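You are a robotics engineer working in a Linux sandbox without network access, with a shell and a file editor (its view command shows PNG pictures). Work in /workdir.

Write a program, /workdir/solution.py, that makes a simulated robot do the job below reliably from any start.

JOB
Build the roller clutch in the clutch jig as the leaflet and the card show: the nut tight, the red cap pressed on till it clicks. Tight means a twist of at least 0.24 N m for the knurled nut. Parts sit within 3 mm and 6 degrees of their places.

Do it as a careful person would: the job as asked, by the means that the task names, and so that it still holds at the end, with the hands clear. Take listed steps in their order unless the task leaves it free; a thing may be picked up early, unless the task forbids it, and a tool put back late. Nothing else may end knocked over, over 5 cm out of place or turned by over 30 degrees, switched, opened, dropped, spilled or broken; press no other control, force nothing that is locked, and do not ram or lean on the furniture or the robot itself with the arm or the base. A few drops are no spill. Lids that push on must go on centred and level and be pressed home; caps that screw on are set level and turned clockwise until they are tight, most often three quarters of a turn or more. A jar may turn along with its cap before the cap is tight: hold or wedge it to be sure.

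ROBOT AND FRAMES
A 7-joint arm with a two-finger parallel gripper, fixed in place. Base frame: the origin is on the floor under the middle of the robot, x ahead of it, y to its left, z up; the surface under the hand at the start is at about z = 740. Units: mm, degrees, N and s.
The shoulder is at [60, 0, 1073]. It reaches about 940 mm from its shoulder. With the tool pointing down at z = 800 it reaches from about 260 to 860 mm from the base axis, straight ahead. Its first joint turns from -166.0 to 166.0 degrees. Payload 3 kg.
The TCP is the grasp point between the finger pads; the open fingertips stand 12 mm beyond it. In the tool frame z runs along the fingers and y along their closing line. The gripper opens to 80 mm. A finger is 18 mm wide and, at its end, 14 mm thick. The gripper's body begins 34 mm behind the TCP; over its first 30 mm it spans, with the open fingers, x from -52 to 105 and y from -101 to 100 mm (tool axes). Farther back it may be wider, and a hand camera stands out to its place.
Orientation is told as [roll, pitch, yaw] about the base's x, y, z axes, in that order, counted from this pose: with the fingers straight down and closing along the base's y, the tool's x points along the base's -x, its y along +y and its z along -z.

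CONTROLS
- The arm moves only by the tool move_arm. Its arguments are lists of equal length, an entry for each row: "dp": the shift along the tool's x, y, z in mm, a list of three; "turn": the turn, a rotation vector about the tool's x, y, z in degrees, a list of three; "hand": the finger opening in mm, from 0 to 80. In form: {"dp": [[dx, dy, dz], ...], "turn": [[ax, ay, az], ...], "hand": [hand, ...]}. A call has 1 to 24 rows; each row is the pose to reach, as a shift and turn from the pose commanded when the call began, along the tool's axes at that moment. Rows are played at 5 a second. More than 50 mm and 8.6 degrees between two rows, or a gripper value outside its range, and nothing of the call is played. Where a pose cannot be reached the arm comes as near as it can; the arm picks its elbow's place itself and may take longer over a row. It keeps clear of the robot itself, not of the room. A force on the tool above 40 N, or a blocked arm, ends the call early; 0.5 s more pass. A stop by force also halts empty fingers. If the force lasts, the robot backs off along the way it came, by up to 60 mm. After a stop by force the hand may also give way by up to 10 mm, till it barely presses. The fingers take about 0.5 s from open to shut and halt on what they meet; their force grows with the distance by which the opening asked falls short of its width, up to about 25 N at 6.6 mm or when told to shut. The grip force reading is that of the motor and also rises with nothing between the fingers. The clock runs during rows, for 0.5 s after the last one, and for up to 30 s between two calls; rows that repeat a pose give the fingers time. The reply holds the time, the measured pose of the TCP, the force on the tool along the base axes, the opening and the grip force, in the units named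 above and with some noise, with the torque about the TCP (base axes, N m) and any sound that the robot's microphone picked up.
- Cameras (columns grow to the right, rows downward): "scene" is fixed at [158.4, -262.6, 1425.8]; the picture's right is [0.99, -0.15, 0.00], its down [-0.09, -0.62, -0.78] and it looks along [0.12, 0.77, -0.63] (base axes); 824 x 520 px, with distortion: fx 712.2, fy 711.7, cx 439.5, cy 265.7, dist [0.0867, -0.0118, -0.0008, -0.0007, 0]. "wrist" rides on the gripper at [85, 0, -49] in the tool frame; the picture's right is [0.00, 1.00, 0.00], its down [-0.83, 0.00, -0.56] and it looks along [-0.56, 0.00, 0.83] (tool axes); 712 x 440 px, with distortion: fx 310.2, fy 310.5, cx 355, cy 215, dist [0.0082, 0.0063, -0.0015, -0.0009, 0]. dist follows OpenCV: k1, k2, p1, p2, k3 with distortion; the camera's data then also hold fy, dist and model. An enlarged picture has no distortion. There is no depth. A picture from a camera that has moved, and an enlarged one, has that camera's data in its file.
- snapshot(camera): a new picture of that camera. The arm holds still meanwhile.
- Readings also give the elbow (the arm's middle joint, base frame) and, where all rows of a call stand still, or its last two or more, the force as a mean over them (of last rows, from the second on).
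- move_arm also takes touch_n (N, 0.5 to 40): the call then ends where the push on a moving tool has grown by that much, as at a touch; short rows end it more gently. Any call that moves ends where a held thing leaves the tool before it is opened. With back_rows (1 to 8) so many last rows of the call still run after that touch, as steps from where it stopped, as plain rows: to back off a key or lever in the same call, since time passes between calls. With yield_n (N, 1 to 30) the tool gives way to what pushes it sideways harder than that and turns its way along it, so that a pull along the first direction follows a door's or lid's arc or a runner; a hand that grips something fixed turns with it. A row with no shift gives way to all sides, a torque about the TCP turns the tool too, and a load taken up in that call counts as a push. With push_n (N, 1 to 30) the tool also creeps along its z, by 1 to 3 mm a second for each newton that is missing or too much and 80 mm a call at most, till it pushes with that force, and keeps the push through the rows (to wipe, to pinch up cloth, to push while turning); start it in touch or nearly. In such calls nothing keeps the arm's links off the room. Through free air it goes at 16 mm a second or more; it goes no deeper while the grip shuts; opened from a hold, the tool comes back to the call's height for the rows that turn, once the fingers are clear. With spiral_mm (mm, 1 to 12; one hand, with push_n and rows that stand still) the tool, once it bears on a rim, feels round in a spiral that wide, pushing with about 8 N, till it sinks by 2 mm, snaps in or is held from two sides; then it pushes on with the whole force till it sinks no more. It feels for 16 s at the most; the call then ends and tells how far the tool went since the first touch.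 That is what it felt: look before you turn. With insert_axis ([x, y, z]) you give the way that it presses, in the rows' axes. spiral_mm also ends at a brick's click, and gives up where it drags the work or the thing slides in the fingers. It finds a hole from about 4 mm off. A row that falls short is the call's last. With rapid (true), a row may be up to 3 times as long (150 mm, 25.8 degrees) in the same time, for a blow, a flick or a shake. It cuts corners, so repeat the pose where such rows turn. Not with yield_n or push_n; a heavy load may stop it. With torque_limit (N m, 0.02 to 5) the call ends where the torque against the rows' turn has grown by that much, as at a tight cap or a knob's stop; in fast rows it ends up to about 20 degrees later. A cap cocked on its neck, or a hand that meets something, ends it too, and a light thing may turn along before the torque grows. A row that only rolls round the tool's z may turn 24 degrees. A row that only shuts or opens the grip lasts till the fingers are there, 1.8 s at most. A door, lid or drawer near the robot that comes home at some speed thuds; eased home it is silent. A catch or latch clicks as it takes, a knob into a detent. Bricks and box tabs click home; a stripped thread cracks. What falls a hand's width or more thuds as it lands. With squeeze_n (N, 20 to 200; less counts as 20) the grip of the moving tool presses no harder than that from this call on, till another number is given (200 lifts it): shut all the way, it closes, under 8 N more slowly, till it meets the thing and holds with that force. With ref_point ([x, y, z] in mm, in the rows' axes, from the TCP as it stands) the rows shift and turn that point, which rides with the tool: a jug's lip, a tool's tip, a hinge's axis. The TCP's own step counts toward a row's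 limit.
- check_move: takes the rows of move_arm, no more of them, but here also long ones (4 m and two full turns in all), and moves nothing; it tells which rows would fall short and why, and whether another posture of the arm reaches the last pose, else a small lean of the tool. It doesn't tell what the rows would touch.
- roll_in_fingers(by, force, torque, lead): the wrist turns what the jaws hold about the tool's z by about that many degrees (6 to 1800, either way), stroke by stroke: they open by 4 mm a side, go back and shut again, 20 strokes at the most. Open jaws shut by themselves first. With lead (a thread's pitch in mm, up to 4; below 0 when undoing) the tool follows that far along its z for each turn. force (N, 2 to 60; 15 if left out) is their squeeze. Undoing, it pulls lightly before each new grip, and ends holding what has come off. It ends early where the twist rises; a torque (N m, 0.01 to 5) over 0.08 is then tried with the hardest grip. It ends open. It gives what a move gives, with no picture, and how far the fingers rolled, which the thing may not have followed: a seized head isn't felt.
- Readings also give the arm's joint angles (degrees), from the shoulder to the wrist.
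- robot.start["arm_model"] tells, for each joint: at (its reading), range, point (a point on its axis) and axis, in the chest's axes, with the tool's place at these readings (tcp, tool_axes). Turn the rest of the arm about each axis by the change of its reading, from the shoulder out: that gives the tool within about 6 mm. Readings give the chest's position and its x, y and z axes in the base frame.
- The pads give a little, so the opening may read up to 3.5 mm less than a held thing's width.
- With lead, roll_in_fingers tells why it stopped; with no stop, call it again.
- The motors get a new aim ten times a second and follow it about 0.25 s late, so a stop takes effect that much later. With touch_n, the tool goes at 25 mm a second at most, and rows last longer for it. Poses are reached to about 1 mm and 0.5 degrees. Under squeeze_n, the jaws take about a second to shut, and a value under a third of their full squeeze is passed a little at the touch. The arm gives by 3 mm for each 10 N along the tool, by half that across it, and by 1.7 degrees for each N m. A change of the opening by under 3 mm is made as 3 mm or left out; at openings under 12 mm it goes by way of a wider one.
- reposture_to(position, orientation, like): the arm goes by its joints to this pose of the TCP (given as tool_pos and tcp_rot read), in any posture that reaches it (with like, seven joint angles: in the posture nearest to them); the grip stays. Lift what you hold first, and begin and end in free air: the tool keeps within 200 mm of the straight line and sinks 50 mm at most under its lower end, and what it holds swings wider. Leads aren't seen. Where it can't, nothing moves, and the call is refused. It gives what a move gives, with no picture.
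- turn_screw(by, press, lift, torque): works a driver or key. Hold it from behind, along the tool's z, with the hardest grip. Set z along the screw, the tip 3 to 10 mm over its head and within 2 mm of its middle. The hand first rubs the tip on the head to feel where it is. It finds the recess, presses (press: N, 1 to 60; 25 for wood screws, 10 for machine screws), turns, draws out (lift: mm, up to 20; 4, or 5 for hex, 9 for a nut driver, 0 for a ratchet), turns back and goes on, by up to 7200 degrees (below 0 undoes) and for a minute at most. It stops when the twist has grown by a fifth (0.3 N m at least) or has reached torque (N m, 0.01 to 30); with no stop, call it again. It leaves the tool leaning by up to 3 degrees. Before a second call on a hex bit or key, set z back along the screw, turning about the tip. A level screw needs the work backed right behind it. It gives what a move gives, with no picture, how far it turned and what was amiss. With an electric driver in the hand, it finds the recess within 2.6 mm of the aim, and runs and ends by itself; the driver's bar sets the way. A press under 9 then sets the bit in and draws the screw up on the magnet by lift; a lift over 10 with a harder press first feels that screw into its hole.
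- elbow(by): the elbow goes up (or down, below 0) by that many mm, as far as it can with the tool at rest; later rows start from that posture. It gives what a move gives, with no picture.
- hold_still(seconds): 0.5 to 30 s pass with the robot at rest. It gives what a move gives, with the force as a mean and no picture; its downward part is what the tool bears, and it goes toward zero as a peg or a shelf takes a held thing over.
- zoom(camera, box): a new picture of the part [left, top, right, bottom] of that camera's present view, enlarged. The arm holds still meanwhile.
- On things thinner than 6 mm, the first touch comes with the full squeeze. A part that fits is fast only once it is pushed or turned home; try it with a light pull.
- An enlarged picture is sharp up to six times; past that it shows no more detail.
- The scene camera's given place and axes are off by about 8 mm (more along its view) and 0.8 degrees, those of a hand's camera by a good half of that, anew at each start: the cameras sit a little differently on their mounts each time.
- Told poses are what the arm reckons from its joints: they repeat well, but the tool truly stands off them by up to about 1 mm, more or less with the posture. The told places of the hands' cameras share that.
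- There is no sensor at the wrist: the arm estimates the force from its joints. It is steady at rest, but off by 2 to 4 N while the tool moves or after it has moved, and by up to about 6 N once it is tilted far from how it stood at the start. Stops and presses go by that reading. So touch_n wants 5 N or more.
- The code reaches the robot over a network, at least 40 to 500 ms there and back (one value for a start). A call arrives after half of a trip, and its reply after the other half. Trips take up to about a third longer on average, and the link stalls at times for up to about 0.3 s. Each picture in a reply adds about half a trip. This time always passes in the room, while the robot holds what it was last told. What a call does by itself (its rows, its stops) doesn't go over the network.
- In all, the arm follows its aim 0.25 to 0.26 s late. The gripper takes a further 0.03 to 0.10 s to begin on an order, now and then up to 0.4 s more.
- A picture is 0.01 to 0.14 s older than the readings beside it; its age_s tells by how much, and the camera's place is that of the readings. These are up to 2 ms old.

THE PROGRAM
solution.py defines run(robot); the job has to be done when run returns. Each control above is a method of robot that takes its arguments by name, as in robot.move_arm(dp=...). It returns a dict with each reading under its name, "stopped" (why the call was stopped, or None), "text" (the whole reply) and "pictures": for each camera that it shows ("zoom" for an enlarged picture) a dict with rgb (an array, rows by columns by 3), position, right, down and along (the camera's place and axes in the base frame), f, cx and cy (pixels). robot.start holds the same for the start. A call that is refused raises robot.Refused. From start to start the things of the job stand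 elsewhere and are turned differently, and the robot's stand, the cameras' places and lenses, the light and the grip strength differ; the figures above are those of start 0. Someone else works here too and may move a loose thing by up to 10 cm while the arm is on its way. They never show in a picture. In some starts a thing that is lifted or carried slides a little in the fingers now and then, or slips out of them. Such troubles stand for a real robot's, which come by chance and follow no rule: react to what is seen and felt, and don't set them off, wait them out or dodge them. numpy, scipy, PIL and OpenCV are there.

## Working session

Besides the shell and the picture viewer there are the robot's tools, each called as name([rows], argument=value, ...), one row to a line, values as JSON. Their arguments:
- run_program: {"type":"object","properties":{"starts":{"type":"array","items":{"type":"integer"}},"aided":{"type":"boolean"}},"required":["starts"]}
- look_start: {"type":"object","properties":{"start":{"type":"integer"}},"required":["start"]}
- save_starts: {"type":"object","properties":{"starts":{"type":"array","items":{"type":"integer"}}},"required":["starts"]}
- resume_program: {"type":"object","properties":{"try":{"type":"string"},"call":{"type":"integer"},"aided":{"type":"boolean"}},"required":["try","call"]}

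Start 0 reads:
t: 0.0
tool_pos: [348.2, 337.7, 1046.7]
tcp_rot: [0.0, 0.0, 0.0]
wrist_force: [0.0, 0.0, 0.0]
wrist_torque: [0.0, 0.0, 0.0]
opening: 80.0
grasp_force: 0.0
joint angles: [56.9, -16.3, -7.1, 140.0, -2.4, 56.2, 51.4]
elbow: [63.0, -14.0, 1398.9]
chest position: [0.1, 0.1, 1073.0]
chest axes: [[1.0, 0.0, 0.0], [0.0, 1.0, 0.0], [0.0, 0.0, 1.0]]
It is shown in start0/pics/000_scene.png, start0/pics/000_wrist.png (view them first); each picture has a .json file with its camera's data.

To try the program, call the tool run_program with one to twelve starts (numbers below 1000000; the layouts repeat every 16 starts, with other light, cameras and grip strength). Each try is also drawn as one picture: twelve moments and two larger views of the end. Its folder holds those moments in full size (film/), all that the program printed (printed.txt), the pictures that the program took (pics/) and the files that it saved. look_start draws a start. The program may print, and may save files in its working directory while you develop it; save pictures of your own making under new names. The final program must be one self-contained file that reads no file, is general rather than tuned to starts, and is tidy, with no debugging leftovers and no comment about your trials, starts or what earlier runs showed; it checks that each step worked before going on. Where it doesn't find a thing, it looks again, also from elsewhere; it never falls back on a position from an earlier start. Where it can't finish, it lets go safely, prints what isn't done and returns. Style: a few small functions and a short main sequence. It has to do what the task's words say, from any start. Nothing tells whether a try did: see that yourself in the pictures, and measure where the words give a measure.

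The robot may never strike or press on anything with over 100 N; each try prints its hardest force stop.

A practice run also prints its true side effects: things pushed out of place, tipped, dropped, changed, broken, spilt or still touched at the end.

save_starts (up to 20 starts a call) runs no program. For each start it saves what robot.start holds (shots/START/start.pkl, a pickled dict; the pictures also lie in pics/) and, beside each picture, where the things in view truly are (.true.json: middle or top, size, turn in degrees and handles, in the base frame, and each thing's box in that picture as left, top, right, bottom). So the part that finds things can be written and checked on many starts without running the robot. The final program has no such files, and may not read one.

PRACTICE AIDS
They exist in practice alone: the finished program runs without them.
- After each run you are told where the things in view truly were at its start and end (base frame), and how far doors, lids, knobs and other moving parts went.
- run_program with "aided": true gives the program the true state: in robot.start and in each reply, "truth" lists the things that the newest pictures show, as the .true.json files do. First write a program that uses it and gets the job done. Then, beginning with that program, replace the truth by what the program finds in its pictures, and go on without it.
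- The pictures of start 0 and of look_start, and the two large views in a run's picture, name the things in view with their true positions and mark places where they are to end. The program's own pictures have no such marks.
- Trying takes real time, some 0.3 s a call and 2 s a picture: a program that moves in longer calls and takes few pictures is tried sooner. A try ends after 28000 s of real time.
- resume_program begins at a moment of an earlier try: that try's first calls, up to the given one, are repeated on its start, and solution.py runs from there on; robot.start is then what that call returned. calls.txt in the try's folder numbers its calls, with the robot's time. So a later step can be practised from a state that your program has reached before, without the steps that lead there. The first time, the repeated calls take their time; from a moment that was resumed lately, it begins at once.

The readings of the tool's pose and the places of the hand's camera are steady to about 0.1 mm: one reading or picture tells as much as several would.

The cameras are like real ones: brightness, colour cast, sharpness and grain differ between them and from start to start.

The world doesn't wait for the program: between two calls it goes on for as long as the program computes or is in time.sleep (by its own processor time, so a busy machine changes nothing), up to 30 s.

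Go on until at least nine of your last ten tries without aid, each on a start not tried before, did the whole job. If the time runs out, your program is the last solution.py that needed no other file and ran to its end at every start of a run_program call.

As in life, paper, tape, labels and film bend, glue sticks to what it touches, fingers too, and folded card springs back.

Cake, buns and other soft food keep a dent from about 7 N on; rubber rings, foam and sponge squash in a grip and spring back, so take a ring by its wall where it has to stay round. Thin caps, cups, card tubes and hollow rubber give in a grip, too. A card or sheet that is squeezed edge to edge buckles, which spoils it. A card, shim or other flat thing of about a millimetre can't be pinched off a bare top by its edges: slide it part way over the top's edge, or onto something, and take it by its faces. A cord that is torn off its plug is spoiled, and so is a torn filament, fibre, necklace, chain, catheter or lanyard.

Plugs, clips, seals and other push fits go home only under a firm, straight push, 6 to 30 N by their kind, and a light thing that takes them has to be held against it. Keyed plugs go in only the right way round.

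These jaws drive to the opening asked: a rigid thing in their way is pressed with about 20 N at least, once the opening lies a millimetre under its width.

```bash
cd /workdir; ls -laR . | head -50; cat start0/pics/*.json
```

```text
.:
total 16
drwxr-xr-x  4 agent agent 4096 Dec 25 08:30 .
drwxr-xr-x 22 root  root  4096 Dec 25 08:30 ..
drwxr-xr-x  2 agent agent 4096 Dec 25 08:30 pics
drwxr-xr-x  3 agent agent 4096 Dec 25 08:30 start0

./pics:
total 8
drwxr-xr-x 2 agent agent 4096 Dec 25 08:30 .
drwxr-xr-x 4 agent agent 4096 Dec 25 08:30 ..

./start0:
total 12
drwxr-xr-x 3 agent agent 4096 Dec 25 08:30 .
drwxr-xr-x 4 agent agent 4096 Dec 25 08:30 ..
drwxr-xr-x 2 agent agent 4096 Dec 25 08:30 pics

./start0/pics:
total 952
drwxr-xr-x 2 agent agent   4096 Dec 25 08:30 .
drwxr-xr-x 3 agent agent   4096 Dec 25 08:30 ..
-rw-r--r-- 1 agent agent    273 Jan  1  1970 000_scene.json
-rw-r--r-- 1 agent agent 589582 Jan  1  1970 000_scene.png
-rw-r--r-- 1 agent agent    269 Jan  1  1970 000_wrist.json
-rw-r--r-- 1 agent agent 364857 Jan  1  1970 000_wrist.png
{"position": [158.4, -262.6, 1425.8], "right": [0.989, -0.1476, 0.0], "down": [-0.0924, -0.619, -0.78], "along": [0.1151, 0.7714, -0.6258], "f": 712.2, "cx": 439.5, "cy": 265.7, "fy": 711.7, "dist": [0.0867, -0.0118, -0.0008, -0.0007, 0], "model": "radial", "age_s": 0.073}{"position": [262.9, 337.3, 1096.4], "right": [-0.0007, 1.0, 0.0009], "down": [0.8269, 0.0, 0.5624], "along": [0.5624, 0.0012, -0.8269], "f": 310.2, "cx": 355.0, "cy": 215.0, "fy": 310.5, "dist": [0.0082, 0.0063, -0.0015, -0.0009, 0], "model": "radial", "age_s": 0.033}
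```

View /workdir/start0/pics/000_scene.png

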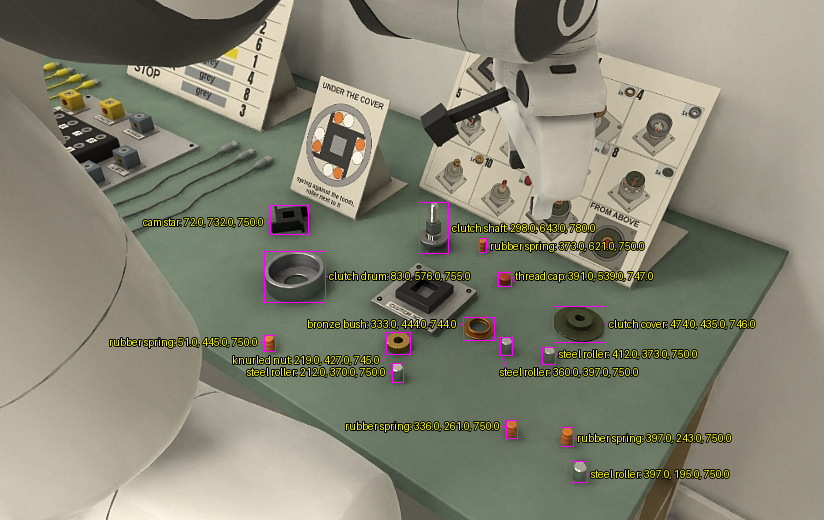

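View /workdir/start0/pics/000_wrist.png

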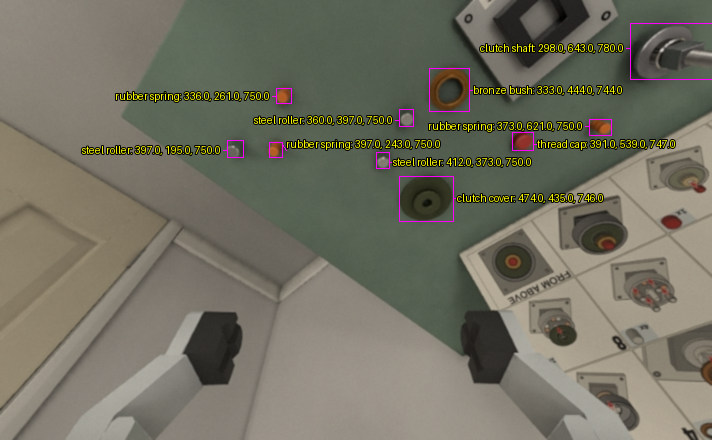

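save_starts(starts=[0,1,2,3,4,5,6,7,8,9,10,11,12,13,14,15])

```text
shots/0: start.pkl, pics/000_scene.true.json, pics/000_wrist.true.json
shots/1: start.pkl, pics/000_scene.true.json, pics/000_wrist.true.json
shots/2: start.pkl, pics/000_scene.true.json, pics/000_wrist.true.json
shots/3: start.pkl, pics/000_scene.true.json, pics/000_wrist.true.json
shots/4: start.pkl, pics/000_scene.true.json, pics/000_wrist.true.json
shots/5: start.pkl, pics/000_scene.true.json, pics/000_wrist.true.json
shots/6: start.pkl, pics/000_scene.true.json, pics/000_wrist.true.json
shots/7: start.pkl, pics/000_scene.true.json, pics/000_wrist.true.json
shots/8: start.pkl, pics/000_scene.true.json, pics/000_wrist.true.json
shots/9: start.pkl, pics/000_scene.true.json, pics/000_wrist.true.json
shots/10: start.pkl, pics/000_scene.true.json, pics/000_wrist.true.json
shots/11: start.pkl, pics/000_scene.true.json, pics/000_wrist.true.json
shots/12: start.pkl, pics/000_scene.true.json, pics/000_wrist.true.json
shots/13: start.pkl, pics/000_scene.true.json, pics/000_wrist.true.json
shots/14: start.pkl, pics/000_scene.true.json, pics/000_wrist.true.json
shots/15: start.pkl, pics/000_scene.true.json, pics/000_wrist.true.json
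```

```bash
cd /workdir; ls -R shots | head -40; cat shots/0/pics/*.true.json; nproc; free -g; python3 -c "import cv2,scipy,numpy;print(cv2.__version__,scipy.__version__,numpy.__version__)"; pip list 2>/dev/null
```

```text
shots:
0
1
10
11
12
13
14
15
2
3
4
5
6
7
8
9

shots/0:
pics
start.pkl

shots/0/pics:
000_scene.json
000_scene.png
000_scene.true.json
000_wrist.json
000_wrist.png
000_wrist.true.json

shots/1:
pics
start.pkl

shots/1/pics:
000_scene.json
000_scene.png
000_scene.true.json
000_wrist.json
000_wrist.png
{"time_s": 0.0, "things": [{"name": "clutch shaft", "centre": [298.0, 643.0, 780.0], "size": [46.0, 46.0, 81.0], "yaw": -70.0, "tilt": 0, "foot_top_z": [740.0, 821.0], "box": [419, 202, 448, 253]}, {"name": "bronze bush", "centre": [333.0, 444.0, 744.0], "size": [44.0, 44.0, 9.0], "yaw": -131.0, "tilt": 0, "foot_top_z": [740.0, 749.0], "box": [463, 317, 494, 340]}, {"name": "clutch drum", "centre": [83.0, 576.0, 755.0], "size": [86.0, 86.0, 30.0], "yaw": 132.0, "tilt": 0, "foot_top_z": [740.0, 770.0], "box": [264, 251, 325, 302]}, {"name": "cam star", "centre": [72.0, 732.0, 750.0], "size": [63.0, 63.0, 19.0], "yaw": 7.0, "tilt": 0, "foot_top_z": [740.0, 759.0], "box": [270, 205, 308, 234]}, {"name": "rubber spring", "centre": [373.0, 621.0, 750.0], "size": [12.0, 12.0, 20.0], "yaw": 81.0, "tilt": 0, "foot_top_z": [740.0, 760.0], "box": [479, 238, 486, 252]}, {"name": "steel roller", "centre": [360.0, 397.0, 750.0], "size": [14.0, 14.0, 20.0], "yaw": -53.0, "tilt": 0, "foot_top_z": [740.0, 760.0], "box": [500, 337, 512, 355]}, {"name": "rubber spring", "centre": [51.0, 445.0, 750.0], "size": [12.0, 12.0, 20.0], "yaw": -104.0, "tilt": 0, "foot_top_z": [740.0, 760.0], "box": [264, 335, 275, 351]}, {"name": "steel roller", "centre": [412.0, 373.0, 750.0], "size":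 [14.0, 14.0, 20.0], "yaw": -90.0, "tilt": 0, "foot_top_z": [740.0, 760.0], "box": [542, 347, 555, 364]}, {"name": "rubber spring", "centre": [336.0, 261.0, 750.0], "size": [12.0, 12.0, 20.0], "yaw": -22.0, "tilt": 0, "foot_top_z": [740.0, 760.0], "box": [506, 420, 517, 438]}, {"name": "steel roller", "centre": [397.0, 195.0, 750.0], "size": [14.0, 14.0, 20.0], "yaw": -89.0, "tilt": 0, "foot_top_z": [740.0, 760.0], "box": [571, 461, 587, 482]}, {"name": "rubber spring", "centre": [397.0, 243.0, 750.0], "size": [12.0, 12.0, 20.0], "yaw": -163.0, "tilt": 0, "foot_top_z": [740.0, 760.0], "box": [561, 427, 573, 446]}, {"name": "steel roller", "centre": [212.0, 370.0, 750.0], "size": [14.0, 14.0, 20.0], "yaw": 84.0, "tilt": 0, "foot_top_z": [740.0, 760.0], "box": [392, 363, 403, 382]}, {"name": "clutch cover", "centre": [474.0, 435.0, 746.0], "size": [71.0, 71.0, 13.0], "yaw": 82.0, "tilt": 0, "foot_top_z": [740.0, 753.0], "box": [553, 306, 605, 342]}, {"name": "knurled nut", "centre": [219.0, 427.0, 745.0], "size": [32.0, 32.0, 11.0], "yaw": 121.0, "tilt": 0, "foot_top_z": [740.0, 751.0], "box": [386, 332, 410, 354]}, {"name": "thread cap", "centre": [391.0, 539.0, 747.0], "size": [19.0, 19.0, 14.0], "yaw": -135.0, "tilt": 0, "foot_top_z": [740.0, 753.0], "box": [498, 272, 511, 286]}]}{"time_s": 0.0, "things": [{"name": "clutch shaft", "centre": [298.0, 643.0, 780.0], "size": [46.0, 46.0, 81.0], "yaw": -70.0, "tilt": 0, "foot_top_z": [740.0, 821.0], "box": [630, 23, 730, 79]}, {"name": "bronze bush", "centre": [333.0, 444.0, 744.0], "size": [44.0, 44.0, 9.0], "yaw": -131.0, "tilt": 0, "foot_top_z": [740.0, 749.0], "box": [429, 68, 469, 111]}, {"name": "clutch drum", "centre": [83.0, 576.0, 755.0], "size": [86.0, 86.0, 30.0], "yaw": 132.0, "tilt": 0, "foot_top_z": [740.0, 770.0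]}, {"name": "cam star", "centre": [72.0, 732.0, 750.0], "size": [63.0, 63.0, 19.0], "yaw": 7.0, "tilt": 0, "foot_top_z": [740.0, 759.0]}, {"name": "rubber spring", "centre": [373.0, 621.0, 750.0], "size": [12.0, 12.0, 20.0], "yaw": 81.0, "tilt": 0, "foot_top_z": [740.0, 760.0], "box": [589, 119, 611, 135]}, {"name": "steel roller", "centre": [360.0, 397.0, 750.0], "size": [14.0, 14.0, 20.0], "yaw": -53.0, "tilt": 0, "foot_top_z": [740.0, 760.0], "box": [399, 109, 413, 126]}, {"name": "rubber spring", "centre": [51.0, 445.0, 750.0], "size": [12.0, 12.0, 20.0], "yaw": -104.0, "tilt": 0, "foot_top_z": [740.0, 760.0]}, {"name": "steel roller", "centre": [412.0, 373.0, 750.0], "size": [14.0, 14.0, 20.0], "yaw": -90.0, "tilt": 0, "foot_top_z": [740.0, 760.0], "box": [376, 152, 389, 168]}, {"name": "rubber spring", "centre": [336.0, 261.0, 750.0], "size": [12.0, 12.0, 20.0], "yaw": -22.0, "tilt": 0, "foot_top_z": [740.0, 760.0], "box": [276, 88, 291, 103]}, {"name": "steel roller", "centre": [397.0, 195.0, 750.0], "size": [14.0, 14.0, 20.0], "yaw": -89.0, "tilt": 0, "foot_top_z": [740.0, 760.0], "box": [227, 140, 243, 157]}, {"name": "rubber spring", "centre": [397.0, 243.0, 750.0], "size": [12.0, 12.0, 20.0], "yaw": -163.0, "tilt": 0, "foot_top_z": [740.0, 760.0], "box": [269, 142, 282, 157]}, {"name": "steel roller", "centre": [212.0, 370.0, 750.0], "size": [14.0, 14.0, 20.0], "yaw": 84.0, "tilt": 0, "foot_top_z": [740.0, 760.0]}, {"name": "clutch cover", "centre": [474.0, 435.0, 746.0], "size": [71.0, 71.0, 13.0], "yaw": 82.0, "tilt": 0, "foot_top_z": [740.0, 753.0], "box": [399, 176, 453, 221]}, {"name": "knurled nut", "centre": [219.0, 427.0, 745.0], "size": [32.0, 32.0, 11.0], "yaw": 121.0, "tilt": 0, "foot_top_z": [740.0, 751.0]}, {"name": "thread cap", "centre": [391.0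, 539.0, 747.0], "size": [19.0, 19.0, 14.0], "yaw": -135.0, "tilt": 0, "foot_top_z": [740.0, 753.0], "box": [512, 132, 533, 150]}]}2
               total        used        free      shared  buff/cache   available
Mem:               3           0           3           0           0           3
Swap:              0           0           0
4.12.0 1.16.1 2.3.5
```

```bash
cd /workdir; python3 -c "
import pickle
s=pickle.load(open('shots/0/start.pkl','rb'))
for k,v in s.items():
    if k=='pictures':
        for c,p in v.items(): print(c,{a:(b if a!='rgb' else b.shape) for a,b in p.items()})
    else: print(k,v)
"
python3 -c "
import cv2,numpy as np
for n in range(4):
    ims=[cv2.imread(f'shots/{i}/pics/000_scene.png') for i in range(4*n,4*n+4)]
    cv2.imwrite(f'pics/m{n}.png',np.vstack([np.hstack(ims[:2]),np.hstack(ims[2:])]))
"; python3 -c "import torch" ; python3 -c "import matplotlib"; python3 -c "import sklearn"; which gcc
```

```text
stopped None
text t: 0.0
tool_pos: [348.2, 337.7, 1046.7]
tcp_rot: [0.0, 0.0, 0.0]
wrist_force: [0.0, 0.0, 0.0]
wrist_torque: [0.0, 0.0, 0.0]
opening: 80.0
grasp_force: 0.0
joint angles: [56.9, -16.3, -7.1, 140.0, -2.4, 56.2, 51.4]
elbow: [63.0, -14.0, 1398.9]
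chest position: [0.1, 0.1, 1073.0]
chest axes: [[1.0, 0.0, 0.0], [0.0, 1.0, 0.0], [0.0, 0.0, 1.0]]
t 0.0
tool_pos [348.2, 337.7, 1046.7]
tcp_rot [0.0, 0.0, 0.0]
wrist_force [0.0, 0.0, 0.0]
wrist_torque [0.0, 0.0, 0.0]
opening 80.0
grasp_force 0.0
joint angles [56.9, -16.3, -7.1, 140.0, -2.4, 56.2, 51.4]
elbow [63.0, -14.0, 1398.9]
chest position [0.1, 0.1, 1073.0]
chest axes [[1.0, 0.0, 0.0], [0.0, 1.0, 0.0], [0.0, 0.0, 1.0]]
scene {'position': array([ 158.4, -262.6, 1425.8]), 'right': array([ 0.989 , -0.1476,  0.    ]), 'down': array([-0.0924, -0.619 , -0.78  ]), 'along': array([ 0.1151,  0.7714, -0.6258]), 'f': 712.2, 'cx': 439.5, 'cy': 265.7, 'fy': 711.7, 'dist': array([ 0.0867, -0.0118, -0.0008, -0.0007,  0.    ]), 'model': 'radial', 'age_s': 0.073, 'rgb': (520, 824, 3)}
wrist {'position': array([ 262.9,  337.3, 1096.4]), 'right': array([-7.e-04,  1.e+00,  9.e-04]), 'down': array([0.8269, 0.    , 0.5624]), 'along': array([ 0.5624,  0.0012, -0.8269]), 'f': 310.2, 'cx': 355.0, 'cy': 215.0, 'fy': 310.5, 'dist': array([ 0.0082,  0.0063, -0.0015, -0.0009,  0.    ]), 'model': 'radial', 'age_s': 0.033, 'rgb': (440, 712, 3)}
arm_model {'at': [56.93, -16.27, -7.13, 140.03, -2.4, 56.16, 51.43], 'range': [[-164.0, 164.0], [-99.0, 99.0], [-164.0, 164.0], [6.0, 174.0], [-164.0, 164.0], [-33.0, 179.0], [-209.0, 119.0]], 'point': [[60.0, 0.0, 0.0], [60.0, 0.0, 0.0], [11.7, -74.2, 303.4], [63.2, -13.9, 326.3], [293.4, 269.1, 180.7], [293.4, 269.1, 180.7], [348.2, 337.9, 73.7]], 'axis': [[0.0, 0.0, 1.0], [-0.838, 0.5457, 0.0], [-0.1528, -0.2347, 0.96], [-0.7665, 0.6414, 0.0348], [0.5179, 0.6491, -0.5572], [-0.7817, 0.6237, 0.0], [-0.0003, -0.0003, -1.0]], 'slides': [False, False, False, False, False, False, False], 'tcp': [348.2, 337.8, -26.3], 'tool_axes': [[-1.0, 0.0003, 0.0003], [0.0003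, 1.0, -0.0003], [-0.0003, -0.0003, -1.0]]}Traceback (most recent call last):
  File "<string>", line 1, in <module>
    import torch
ModuleNotFoundError: No module named 'torch'
Traceback (most recent call last):
  File "<string>", line 1, in <module>
    import matplotlib
ModuleNotFoundError: No module named 'matplotlib'
Traceback (most recent call last):
  File "<string>", line 1, in <module>
    import sklearn
ModuleNotFoundError: No module named 'sklearn'
which: no gcc in (/usr/local/sbin:/usr/local/bin:/usr/sbin:/usr/bin:/sbin:/bin)
```

View /workdir/pics/m0.png

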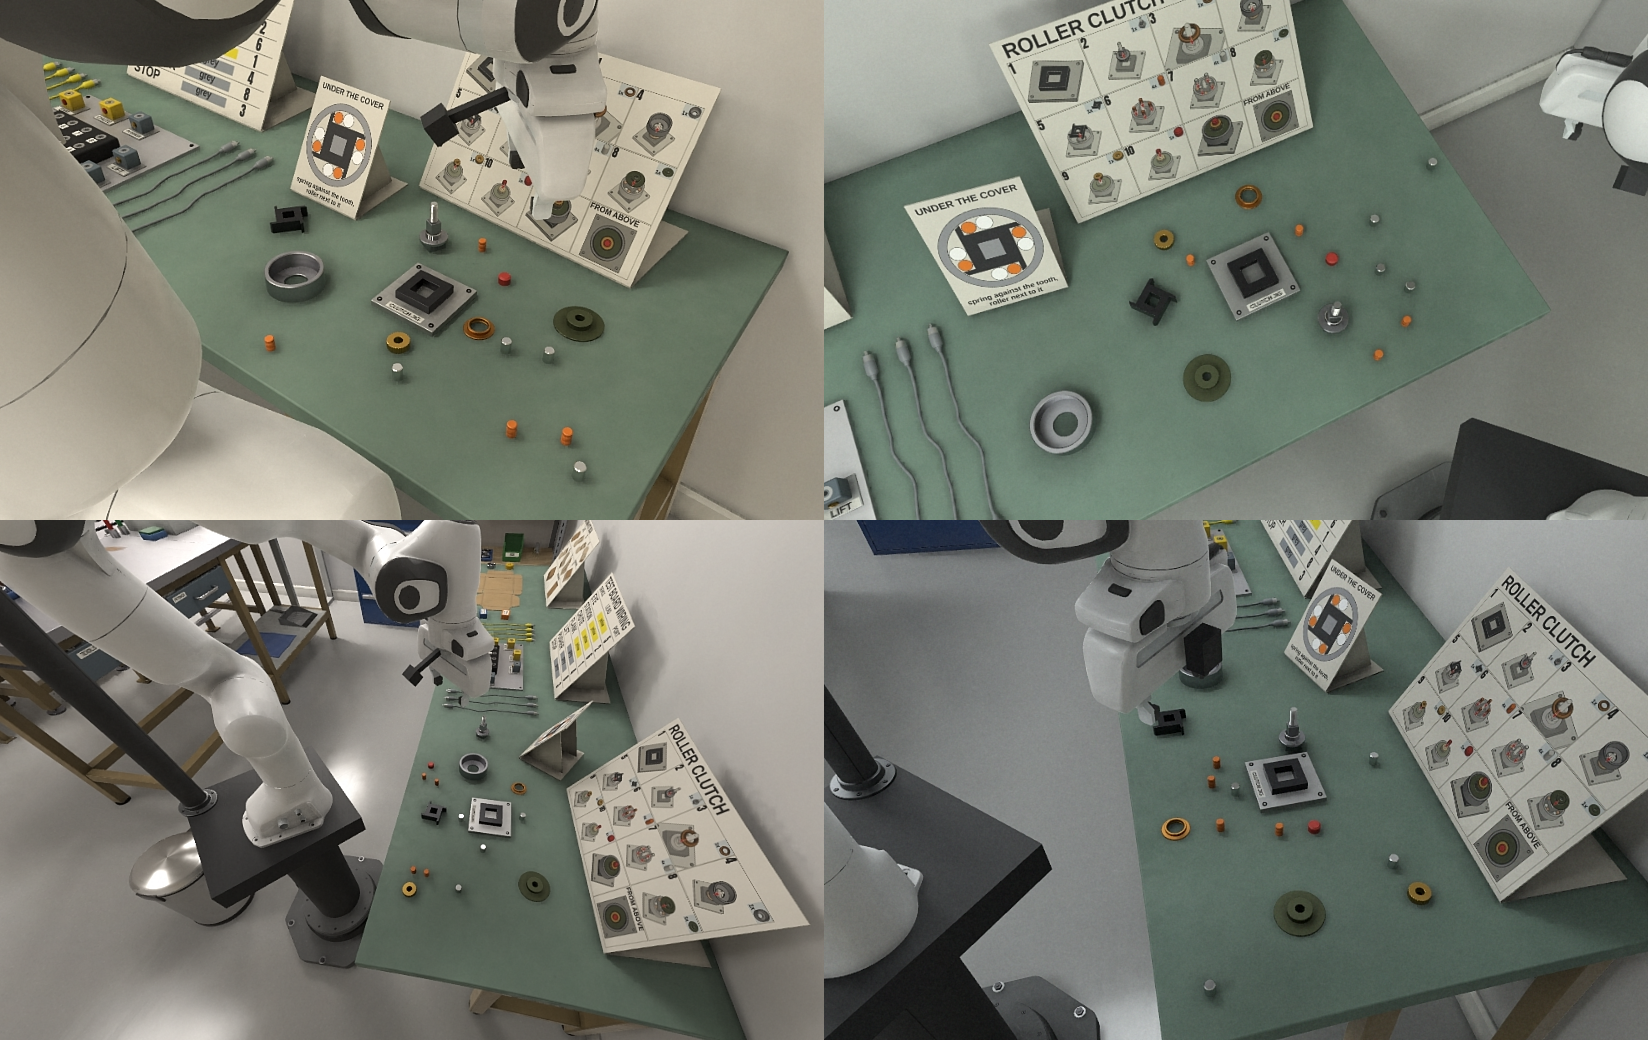

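View /workdir/pics/m1.png

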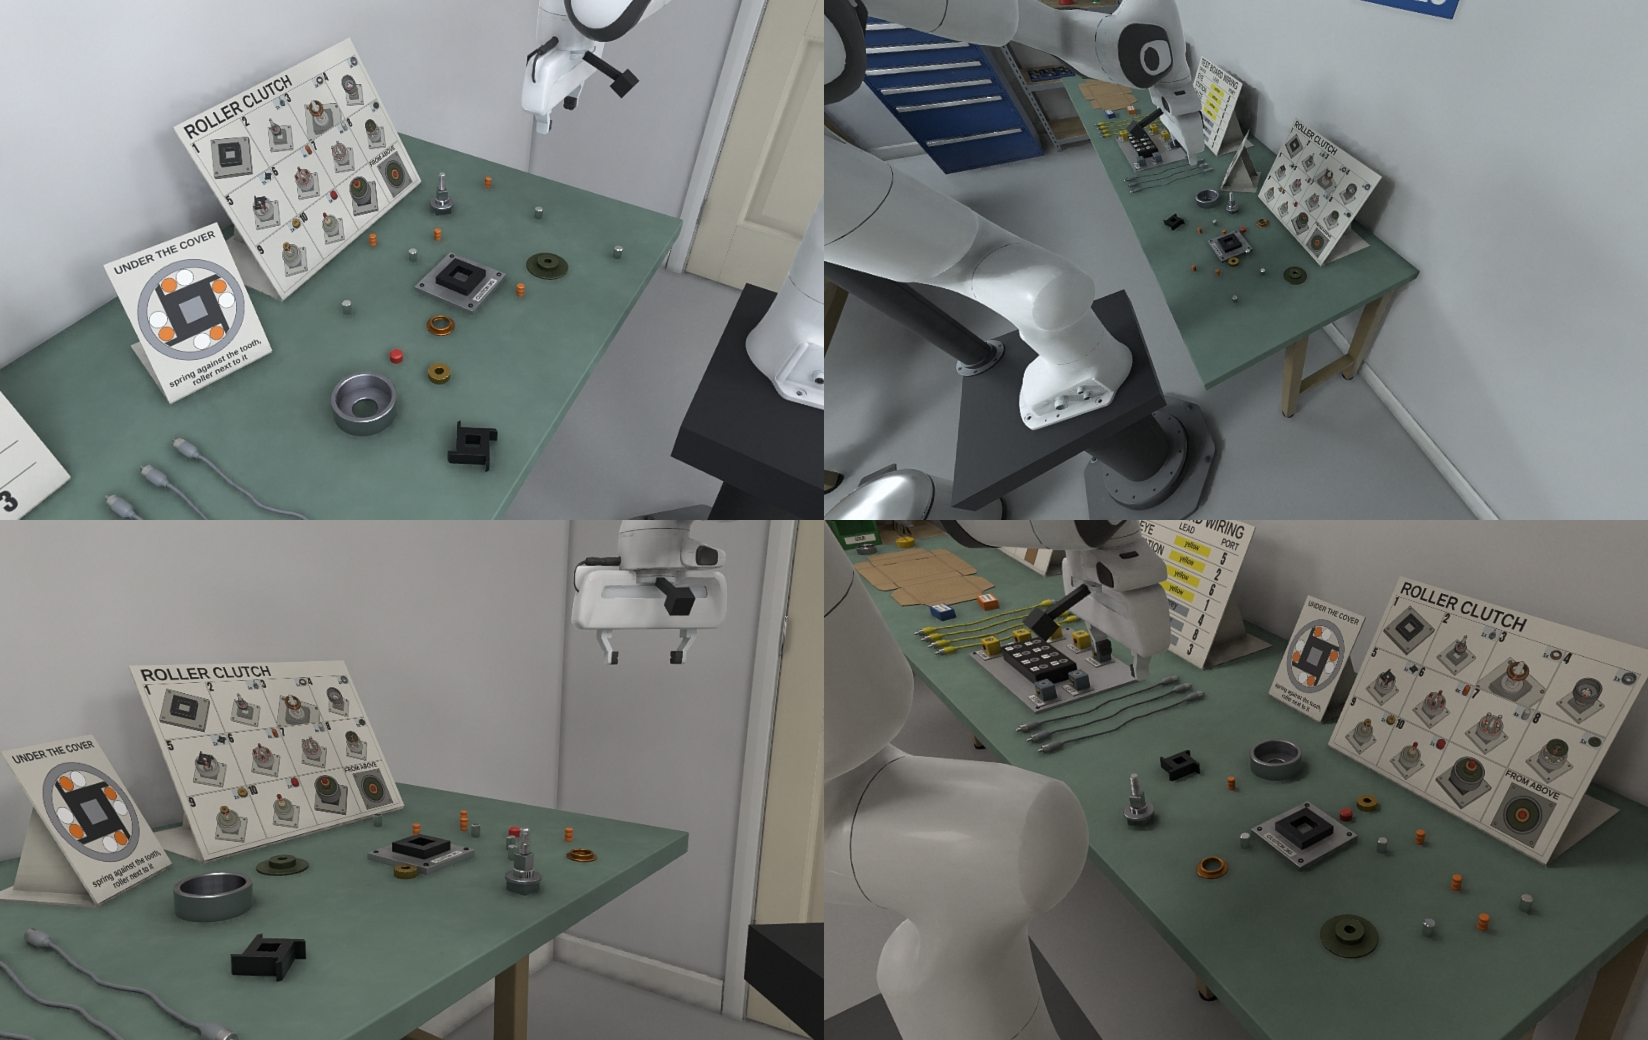

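View /workdir/pics/m2.png

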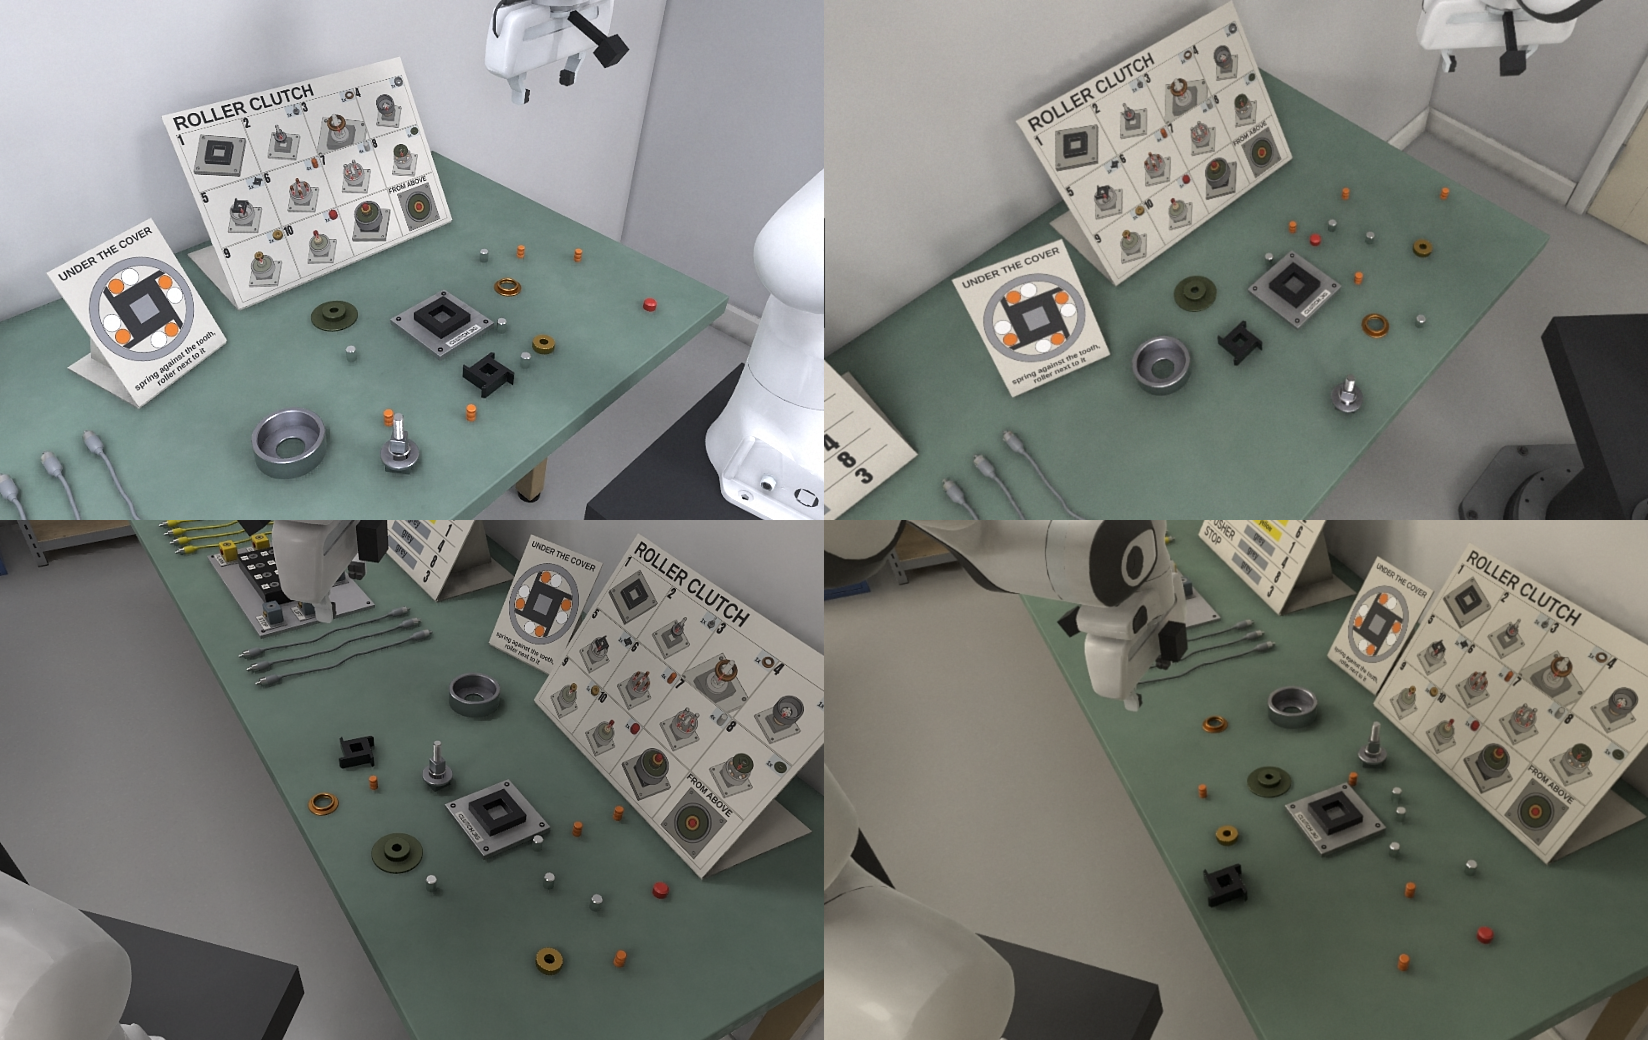

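View /workdir/pics/m3.png

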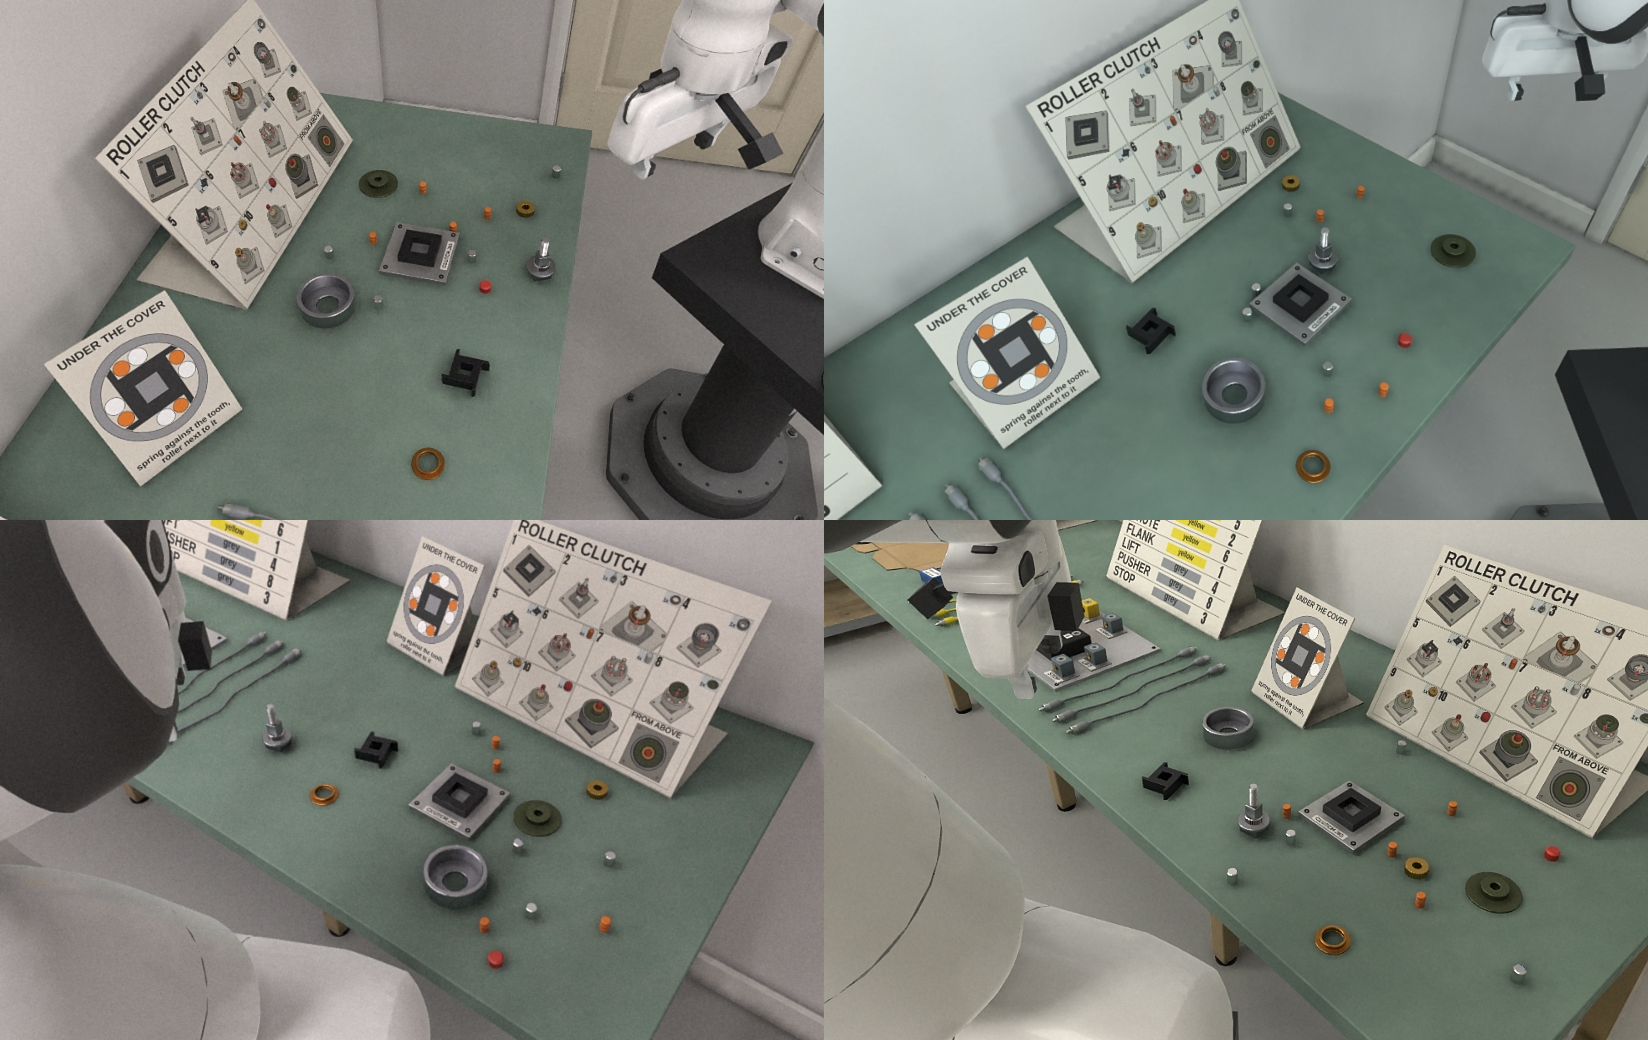

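```bash
cd /workdir; cat > solution.py <<'E'
def run(robot):
    for box in ([160,50,460,310],[160,100,310,240],[290,50,450,190],[190,190,340,310],[310,140,460,260],[40,215,240,410],[380,280,510,365],[360,400,440,485],[450,340,530,405],[240,400,340,485],[480,265,540,305],[300,290,370,340],[520,325,570,365],[630,290,670,320]):
        r=robot.zoom(camera="scene",box=box)
    print(r["text"]); print({k:v for k,v in r["pictures"]["zoom"].items() if k!='rgb'}, r["pictures"]["zoom"]["rgb"].shape)
    print(dir(robot))
E
python3 - <<'E'
import pickle,json,numpy as np
for i in range(16):
    s=pickle.load(open(f'/workdir/shots/{i}/start.pkl','rb'))
    t=json.load(open(f'/workdir/shots/{i}/pics/000_scene.true.json'))
    P=np.array([x['centre'] for x in t['things']])
    w=s['pictures']['wrist']
    print(i,s['tool_pos'],s['tcp_rot'],s['chest position'],s['joint angles'],len(P),P.min(0),P.max(0),w['f'],w['rgb'].shape,s['pictures']['scene']['f'],np.round(w['position']-s['tool_pos'],1))
E
```

```text
0 [348.2, 337.7, 1046.7] [0.0, 0.0, 0.0] [0.1, 0.1, 1073.0] [56.9, -16.3, -7.1, 140.0, -2.4, 56.2, 51.4] 15 [ 51. 195. 744.] [474. 732. 780.] 310.2 (440, 712, 3) 712.2 [-85.3  -0.4  49.7]
1 [440.2, 205.5, 1069.2] [0.2, 0.1, -0.1] [0.0, -0.1, 1072.9] [26.7, -19.8, 1.5, 140.0, 0.8, 59.8, 27.9] 15 [-32. 341. 744.] [545. 764. 780.] 310.2 (440, 712, 3) 712.2 [-86.1   0.3  50.8]
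2 [429.5, -165.8, 1055.7] [-0.1, 0.0, 0.2] [-0.1, -0.1, 1073.0] [-8.2, -24.8, -15.2, 145.8, -7.5, 58.5, -18.3] 16 [ 160. -537.  744.] [754. -71. 829.] 310.2 (440, 712, 3) 315.8 [-86.9  -0.5  50.5]
3 [372.3, 311.0, 1053.0] [0.0, 0.0, 0.0] [0.1, -0.1, 1073.0] [44.7, -17.2, 0.1, 140.1, 0.0, 57.1, 44.8] 15 [121. 156. 744.] [675. 685. 780.] 310.2 (440, 712, 3) 599.0 [-86.   -0.5  50.9]
4 [483.5, -36.3, 999.5] [0.0, 0.0, 0.0] [0.1, -0.2, 1073.0] [-3.5, -15.5, -1.4, 147.0, -0.5, 48.5, -4.5] 16 [ 364. -164.  744.] [872. 418. 873.] 310.2 (440, 712, 3) 671.3 [-86.4   0.   51. ]
5 [422.5, 235.9, 1087.4] [0.0, 0.0, 0.0] [0.1, 0.2, 1073.1] [32.4, -20.7, 0.7, 138.1, 0.3, 62.6, 32.9] 15 [363.  11. 744.] [654. 488. 780.] 310.2 (440, 712, 3) 316.2 [-86.1  -0.1  50.8]
6 [417.9, 245.9, 1026.7] [0.0, 0.0, 0.0] [-0.0, -0.1, 1073.1] [34.5, -16.3, 0.0, 143.4, 0.0, 53.0, 34.5] 15 [119. 313. 744.] [632. 806. 780.] 310.2 (440, 712, 3) 712.2 [-85.8   0.8  51.1]
7 [385.3, 295.0, 1014.0] [0.0, 0.0, 0.0] [-0.1, -0.1, 1073.0] [41.5, -14.4, 0.7, 143.6, 0.2, 50.8, 42.0] 16 [ 369. -161.  744.] [677. 588. 780.] 310.2 (440, 712, 3) 712.2 [-86.4   0.3  50.9]
8 [472.5, -28.1, 1083.5] [0.0, 0.0, 0.0] [0.0, -0.0, 1073.2] [-2.3, -24.0, -1.5, 141.6, -0.7, 62.4, -3.3] 16 [ 319. -161.  744.] [815. 420. 873.] 310.2 (440, 712, 3) 712.2 [-86.6   0.1  50.9]
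9 [405.3, 347.5, 1048.5] [0.0, 0.0, -0.1] [-0.0, -0.1, 1073.0] [45.1, -8.4, 0.1, 131.7, 0.1, 56.7, 45.3] 15 [ 29. 337. 744.] [433. 829. 780.] 310.2 (440, 712, 3) 681.4 [-86.5   0.9  51.2]
10 [144.4, 491.5, 1091.3] [0.0, -0.1, 0.0] [-0.1, -0.0, 1073.0] [79.2, -9.2, 1.0, 126.1, 0.1, 63.1, 80.1] 15 [ 87. 305. 744.] [570. 769. 780.] 310.2 (440, 712, 3) 712.2 [-86.8  -0.1  51. ]
11 [54.5, 494.6, 983.4] [0.1, 0.0, 0.0] [0.1, 0.1, 1072.9] [79.9, -2.4, 10.8, 135.4, 0.6, 46.9, 90.2] 16 [-46. 331. 743.] [533. 855. 780.] 310.2 (440, 712, 3) 712.2 [-86.4  -0.1  50.7]
12 [97.7, 361.8, 1072.1] [0.0, 0.0, 0.0] [-0.0, 0.0, 1072.9] [76.0, -33.3, 7.5, 150.4, 4.6, 62.7, 80.2] 15 [ 56. 243. 744.] [558. 729. 780.] 310.2 (440, 712, 3) 697.2 [-86.3  -0.3  50.9]
13 [426.5, 231.5, 995.1] [0.0, 0.0, 0.0] [-0.1, 0.1, 1073.0] [31.6, -13.6, 0.7, 145.9, 0.2, 47.6, 32.1] 15 [  6. 332. 744.] [533. 807. 780.] 310.2 (440, 712, 3) 712.2 [-85.9  -0.4  50.4]
14 [-31.0, 397.2, 1043.3] [0.0, 0.0, 0.0] [0.0, 0.1, 1073.1] [71.3, -26.1, 30.3, 146.2, 15.3, 57.7, 90.7] 15 [ 33. 205. 744.] [512. 653. 780.] 310.2 (440, 712, 3) 712.2 [-86.4  -0.3  50.7]
15 [-56.6, 413.9, 1061.9] [0.0, -0.1, -0.1] [0.1, 0.0, 1073.0] [74.1, -22.8, 29.8, 140.8, 12.8, 59.9, 95.5] 15 [ 18. 279. 744.] [571. 752. 780.] 310.2 (440, 712, 3) 712.2 [-86.3  -0.5  50.9]
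```

run_program(starts=[8])

```text
start 8: the program ran to its end; ended at 2 s after 14 calls; force stops 0; side effects: none; picture: runs/002_start8/film.png
truly, at the start (base frame, mm): clutch shaft middle [349.0, 335.0, 780.0], turned -51.0 degrees; bronze bush middle [500.0, -16.0, 744.0], turned -56.0 degrees; clutch drum middle [454.0, 420.0, 755.0], turned 76.0 degrees; cam star middle [376.0, 156.0, 750.0], turned 3.0 degrees; rubber spring middle [407.0, 305.0, 750.0], turned 107.0 degrees; steel roller middle [535.0, 269.0, 750.0], turned -126.0 degrees; rubber spring middle [546.0, -98.0, 750.0], turned -117.0 degrees; steel roller middle [579.0, -43.0, 750.0], turned -180.0 degrees; rubber spring middle [342.0, 222.0, 750.0], turned 109.0 degrees; steel roller middle [361.0, 98.0, 750.0], turned 86.0 degrees; rubber spring middle [474.0, -161.0, 750.0], turned -63.0 degrees; steel roller middle [434.0, 68.0, 750.0], turned -45.0 degrees; clutch cover middle [628.0, 231.0, 746.0], turned -146.0 degrees; knurled nut middle [369.0, 50.0, 745.0], turned -90.0 degrees; thread cap middle [319.0, -141.0, 747.0], turned -1.0 degrees; clutch leaflet middle [815.0, 115.0, 873.0], turned -94.0 degrees
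truly, at the end (base frame, mm): clutch shaft middle [349.0, 335.0, 780.0], turned -51.0 degrees; bronze bush middle [500.0, -16.0, 744.0], turned -56.0 degrees; clutch drum middle [454.0, 420.0, 755.0], turned 76.0 degrees; cam star middle [376.0, 156.0, 750.0], turned 3.0 degrees; rubber spring middle [407.0, 305.0, 750.0], turned 107.0 degrees; steel roller middle [535.0, 269.0, 750.0], turned -126.0 degrees; rubber spring middle [546.0, -98.0, 750.0], turned -117.0 degrees; steel roller middle [579.0, -43.0, 750.0], turned -180.0 degrees; rubber spring middle [342.0, 222.0, 750.0], turned 109.0 degrees; steel roller middle [361.0, 98.0, 750.0], turned 86.0 degrees; rubber spring middle [474.0, -161.0, 750.0], turned -63.0 degrees; steel roller middle [434.0, 68.0, 750.0], turned -45.0 degrees; clutch cover middle [628.0, 231.0, 746.0], turned -146.0 degrees; knurled nut middle [369.0, 50.0, 745.0], turned -90.0 degrees; thread cap middle [319.0, -141.0, 747.0], turned -1.0 degrees; clutch leaflet middle [815.0, 115.0, 873.0], turned -94.0 degrees
15.35 times; it has an f, cx and cy of its own
{'position': array([ -88.1,  681.5, 1423.1]), 'right': array([-0.6836, -0.7298,  0.    ]), 'down': array([-0.427,  0.4  , -0.811]), 'along': array([ 0.5919, -0.5544, -0.5851]), 'f': 10934.8, 'cx': -2797.2, 'cy': -342.5, 'age_s': 0.078} (517, 824, 3)
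['Refused', '__class__', '__delattr__', '__dict__', '__dir__', '__doc__', '__eq__', '__firstlineno__', '__format__', '__ge__', '__getattr__', '__getattribute__', '__getstate__', '__gt__', '__hash__', '__init__', '__init_subclass__', '__le__', '__lt__', '__module__', '__ne__', '__new__', '__reduce__', '__reduce_ex__', '__repr__', '__setattr__', '__sizeof__', '__static_attributes__', '__str__', '__subclasshook__', '__weakref__', '_answer', '_n', 'start']
```

```bash
cd /workdir; ls -R runs/002_start8; cat runs/002_start8/calls.txt; python3 - <<'E'
import cv2,numpy as np,glob
fs=sorted(glob.glob('/workdir/runs/002_start8/pics/*zoom*.png'))
print(fs)
def fit(im,w=600,h=500):
    s=min(w/im.shape[1],h/im.shape[0]); im=cv2.resize(im,None,fx=s,fy=s,interpolation=cv2.INTER_AREA)
    o=np.zeros((h,w,3),np.uint8); o[:im.shape[0],:im.shape[1]]=im[:h,:w]; return o
ims=[fit(cv2.imread(f)) for f in fs]
cv2.imwrite('/workdir/pics/a.png',np.vstack([np.hstack(ims[0:3]),np.hstack(ims[3:6])]))
ims=[fit(cv2.imread(f),450,400) for f in fs]
cv2.imwrite('/workdir/pics/b.png',np.vstack([np.hstack(ims[6:10]),np.hstack(ims[10:14])]))
E
```

```text
runs/002_start8:
calls.txt
film
film.png
pics
printed.txt
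solution.py

runs/002_start8/film:
00_0s.png
01_0s.png
02_0s.png
03_0s.png
04_0s.png
05_0s.png
06_2s.png
07_2s.png
08_2s.png
09_2s.png
10_2s.png
11_2s.png

runs/002_start8/pics:
000_scene.json
000_scene.png
000_wrist.json
000_wrist.png
001_zoom.json
001_zoom.png
002_zoom.json
002_zoom.png
003_zoom.json
003_zoom.png
004_zoom.json
004_zoom.png
005_zoom.json
005_zoom.png
006_zoom.json
006_zoom.png
007_zoom.json
007_zoom.png
008_zoom.json
008_zoom.png
009_zoom.json
009_zoom.png
010_zoom.json
010_zoom.png
011_zoom.json
011_zoom.png
012_zoom.json
012_zoom.png
013_zoom.json
013_zoom.png
014_zoom.json
014_zoom.png
1 0.1 s zoom
2 0.2 s zoom
3 0.3 s zoom
4 0.4 s zoom
5 0.5 s zoom
6 0.7 s zoom
7 0.8 s zoom
8 0.9 s zoom
9 1.0 s zoom
10 1.2 s zoom
11 1.3 s zoom
12 1.4 s zoom
13 1.5 s zoom
14 1.7 s zoom
['/workdir/runs/002_start8/pics/001_zoom.png', '/workdir/runs/002_start8/pics/002_zoom.png', '/workdir/runs/002_start8/pics/003_zoom.png', '/workdir/runs/002_start8/pics/004_zoom.png', '/workdir/runs/002_start8/pics/005_zoom.png', '/workdir/runs/002_start8/pics/006_zoom.png', '/workdir/runs/002_start8/pics/007_zoom.png', '/workdir/runs/002_start8/pics/008_zoom.png', '/workdir/runs/002_start8/pics/009_zoom.png', '/workdir/runs/002_start8/pics/010_zoom.png', '/workdir/runs/002_start8/pics/011_zoom.png', '/workdir/runs/002_start8/pics/012_zoom.png', '/workdir/runs/002_start8/pics/013_zoom.png', '/workdir/runs/002_start8/pics/014_zoom.png']
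```

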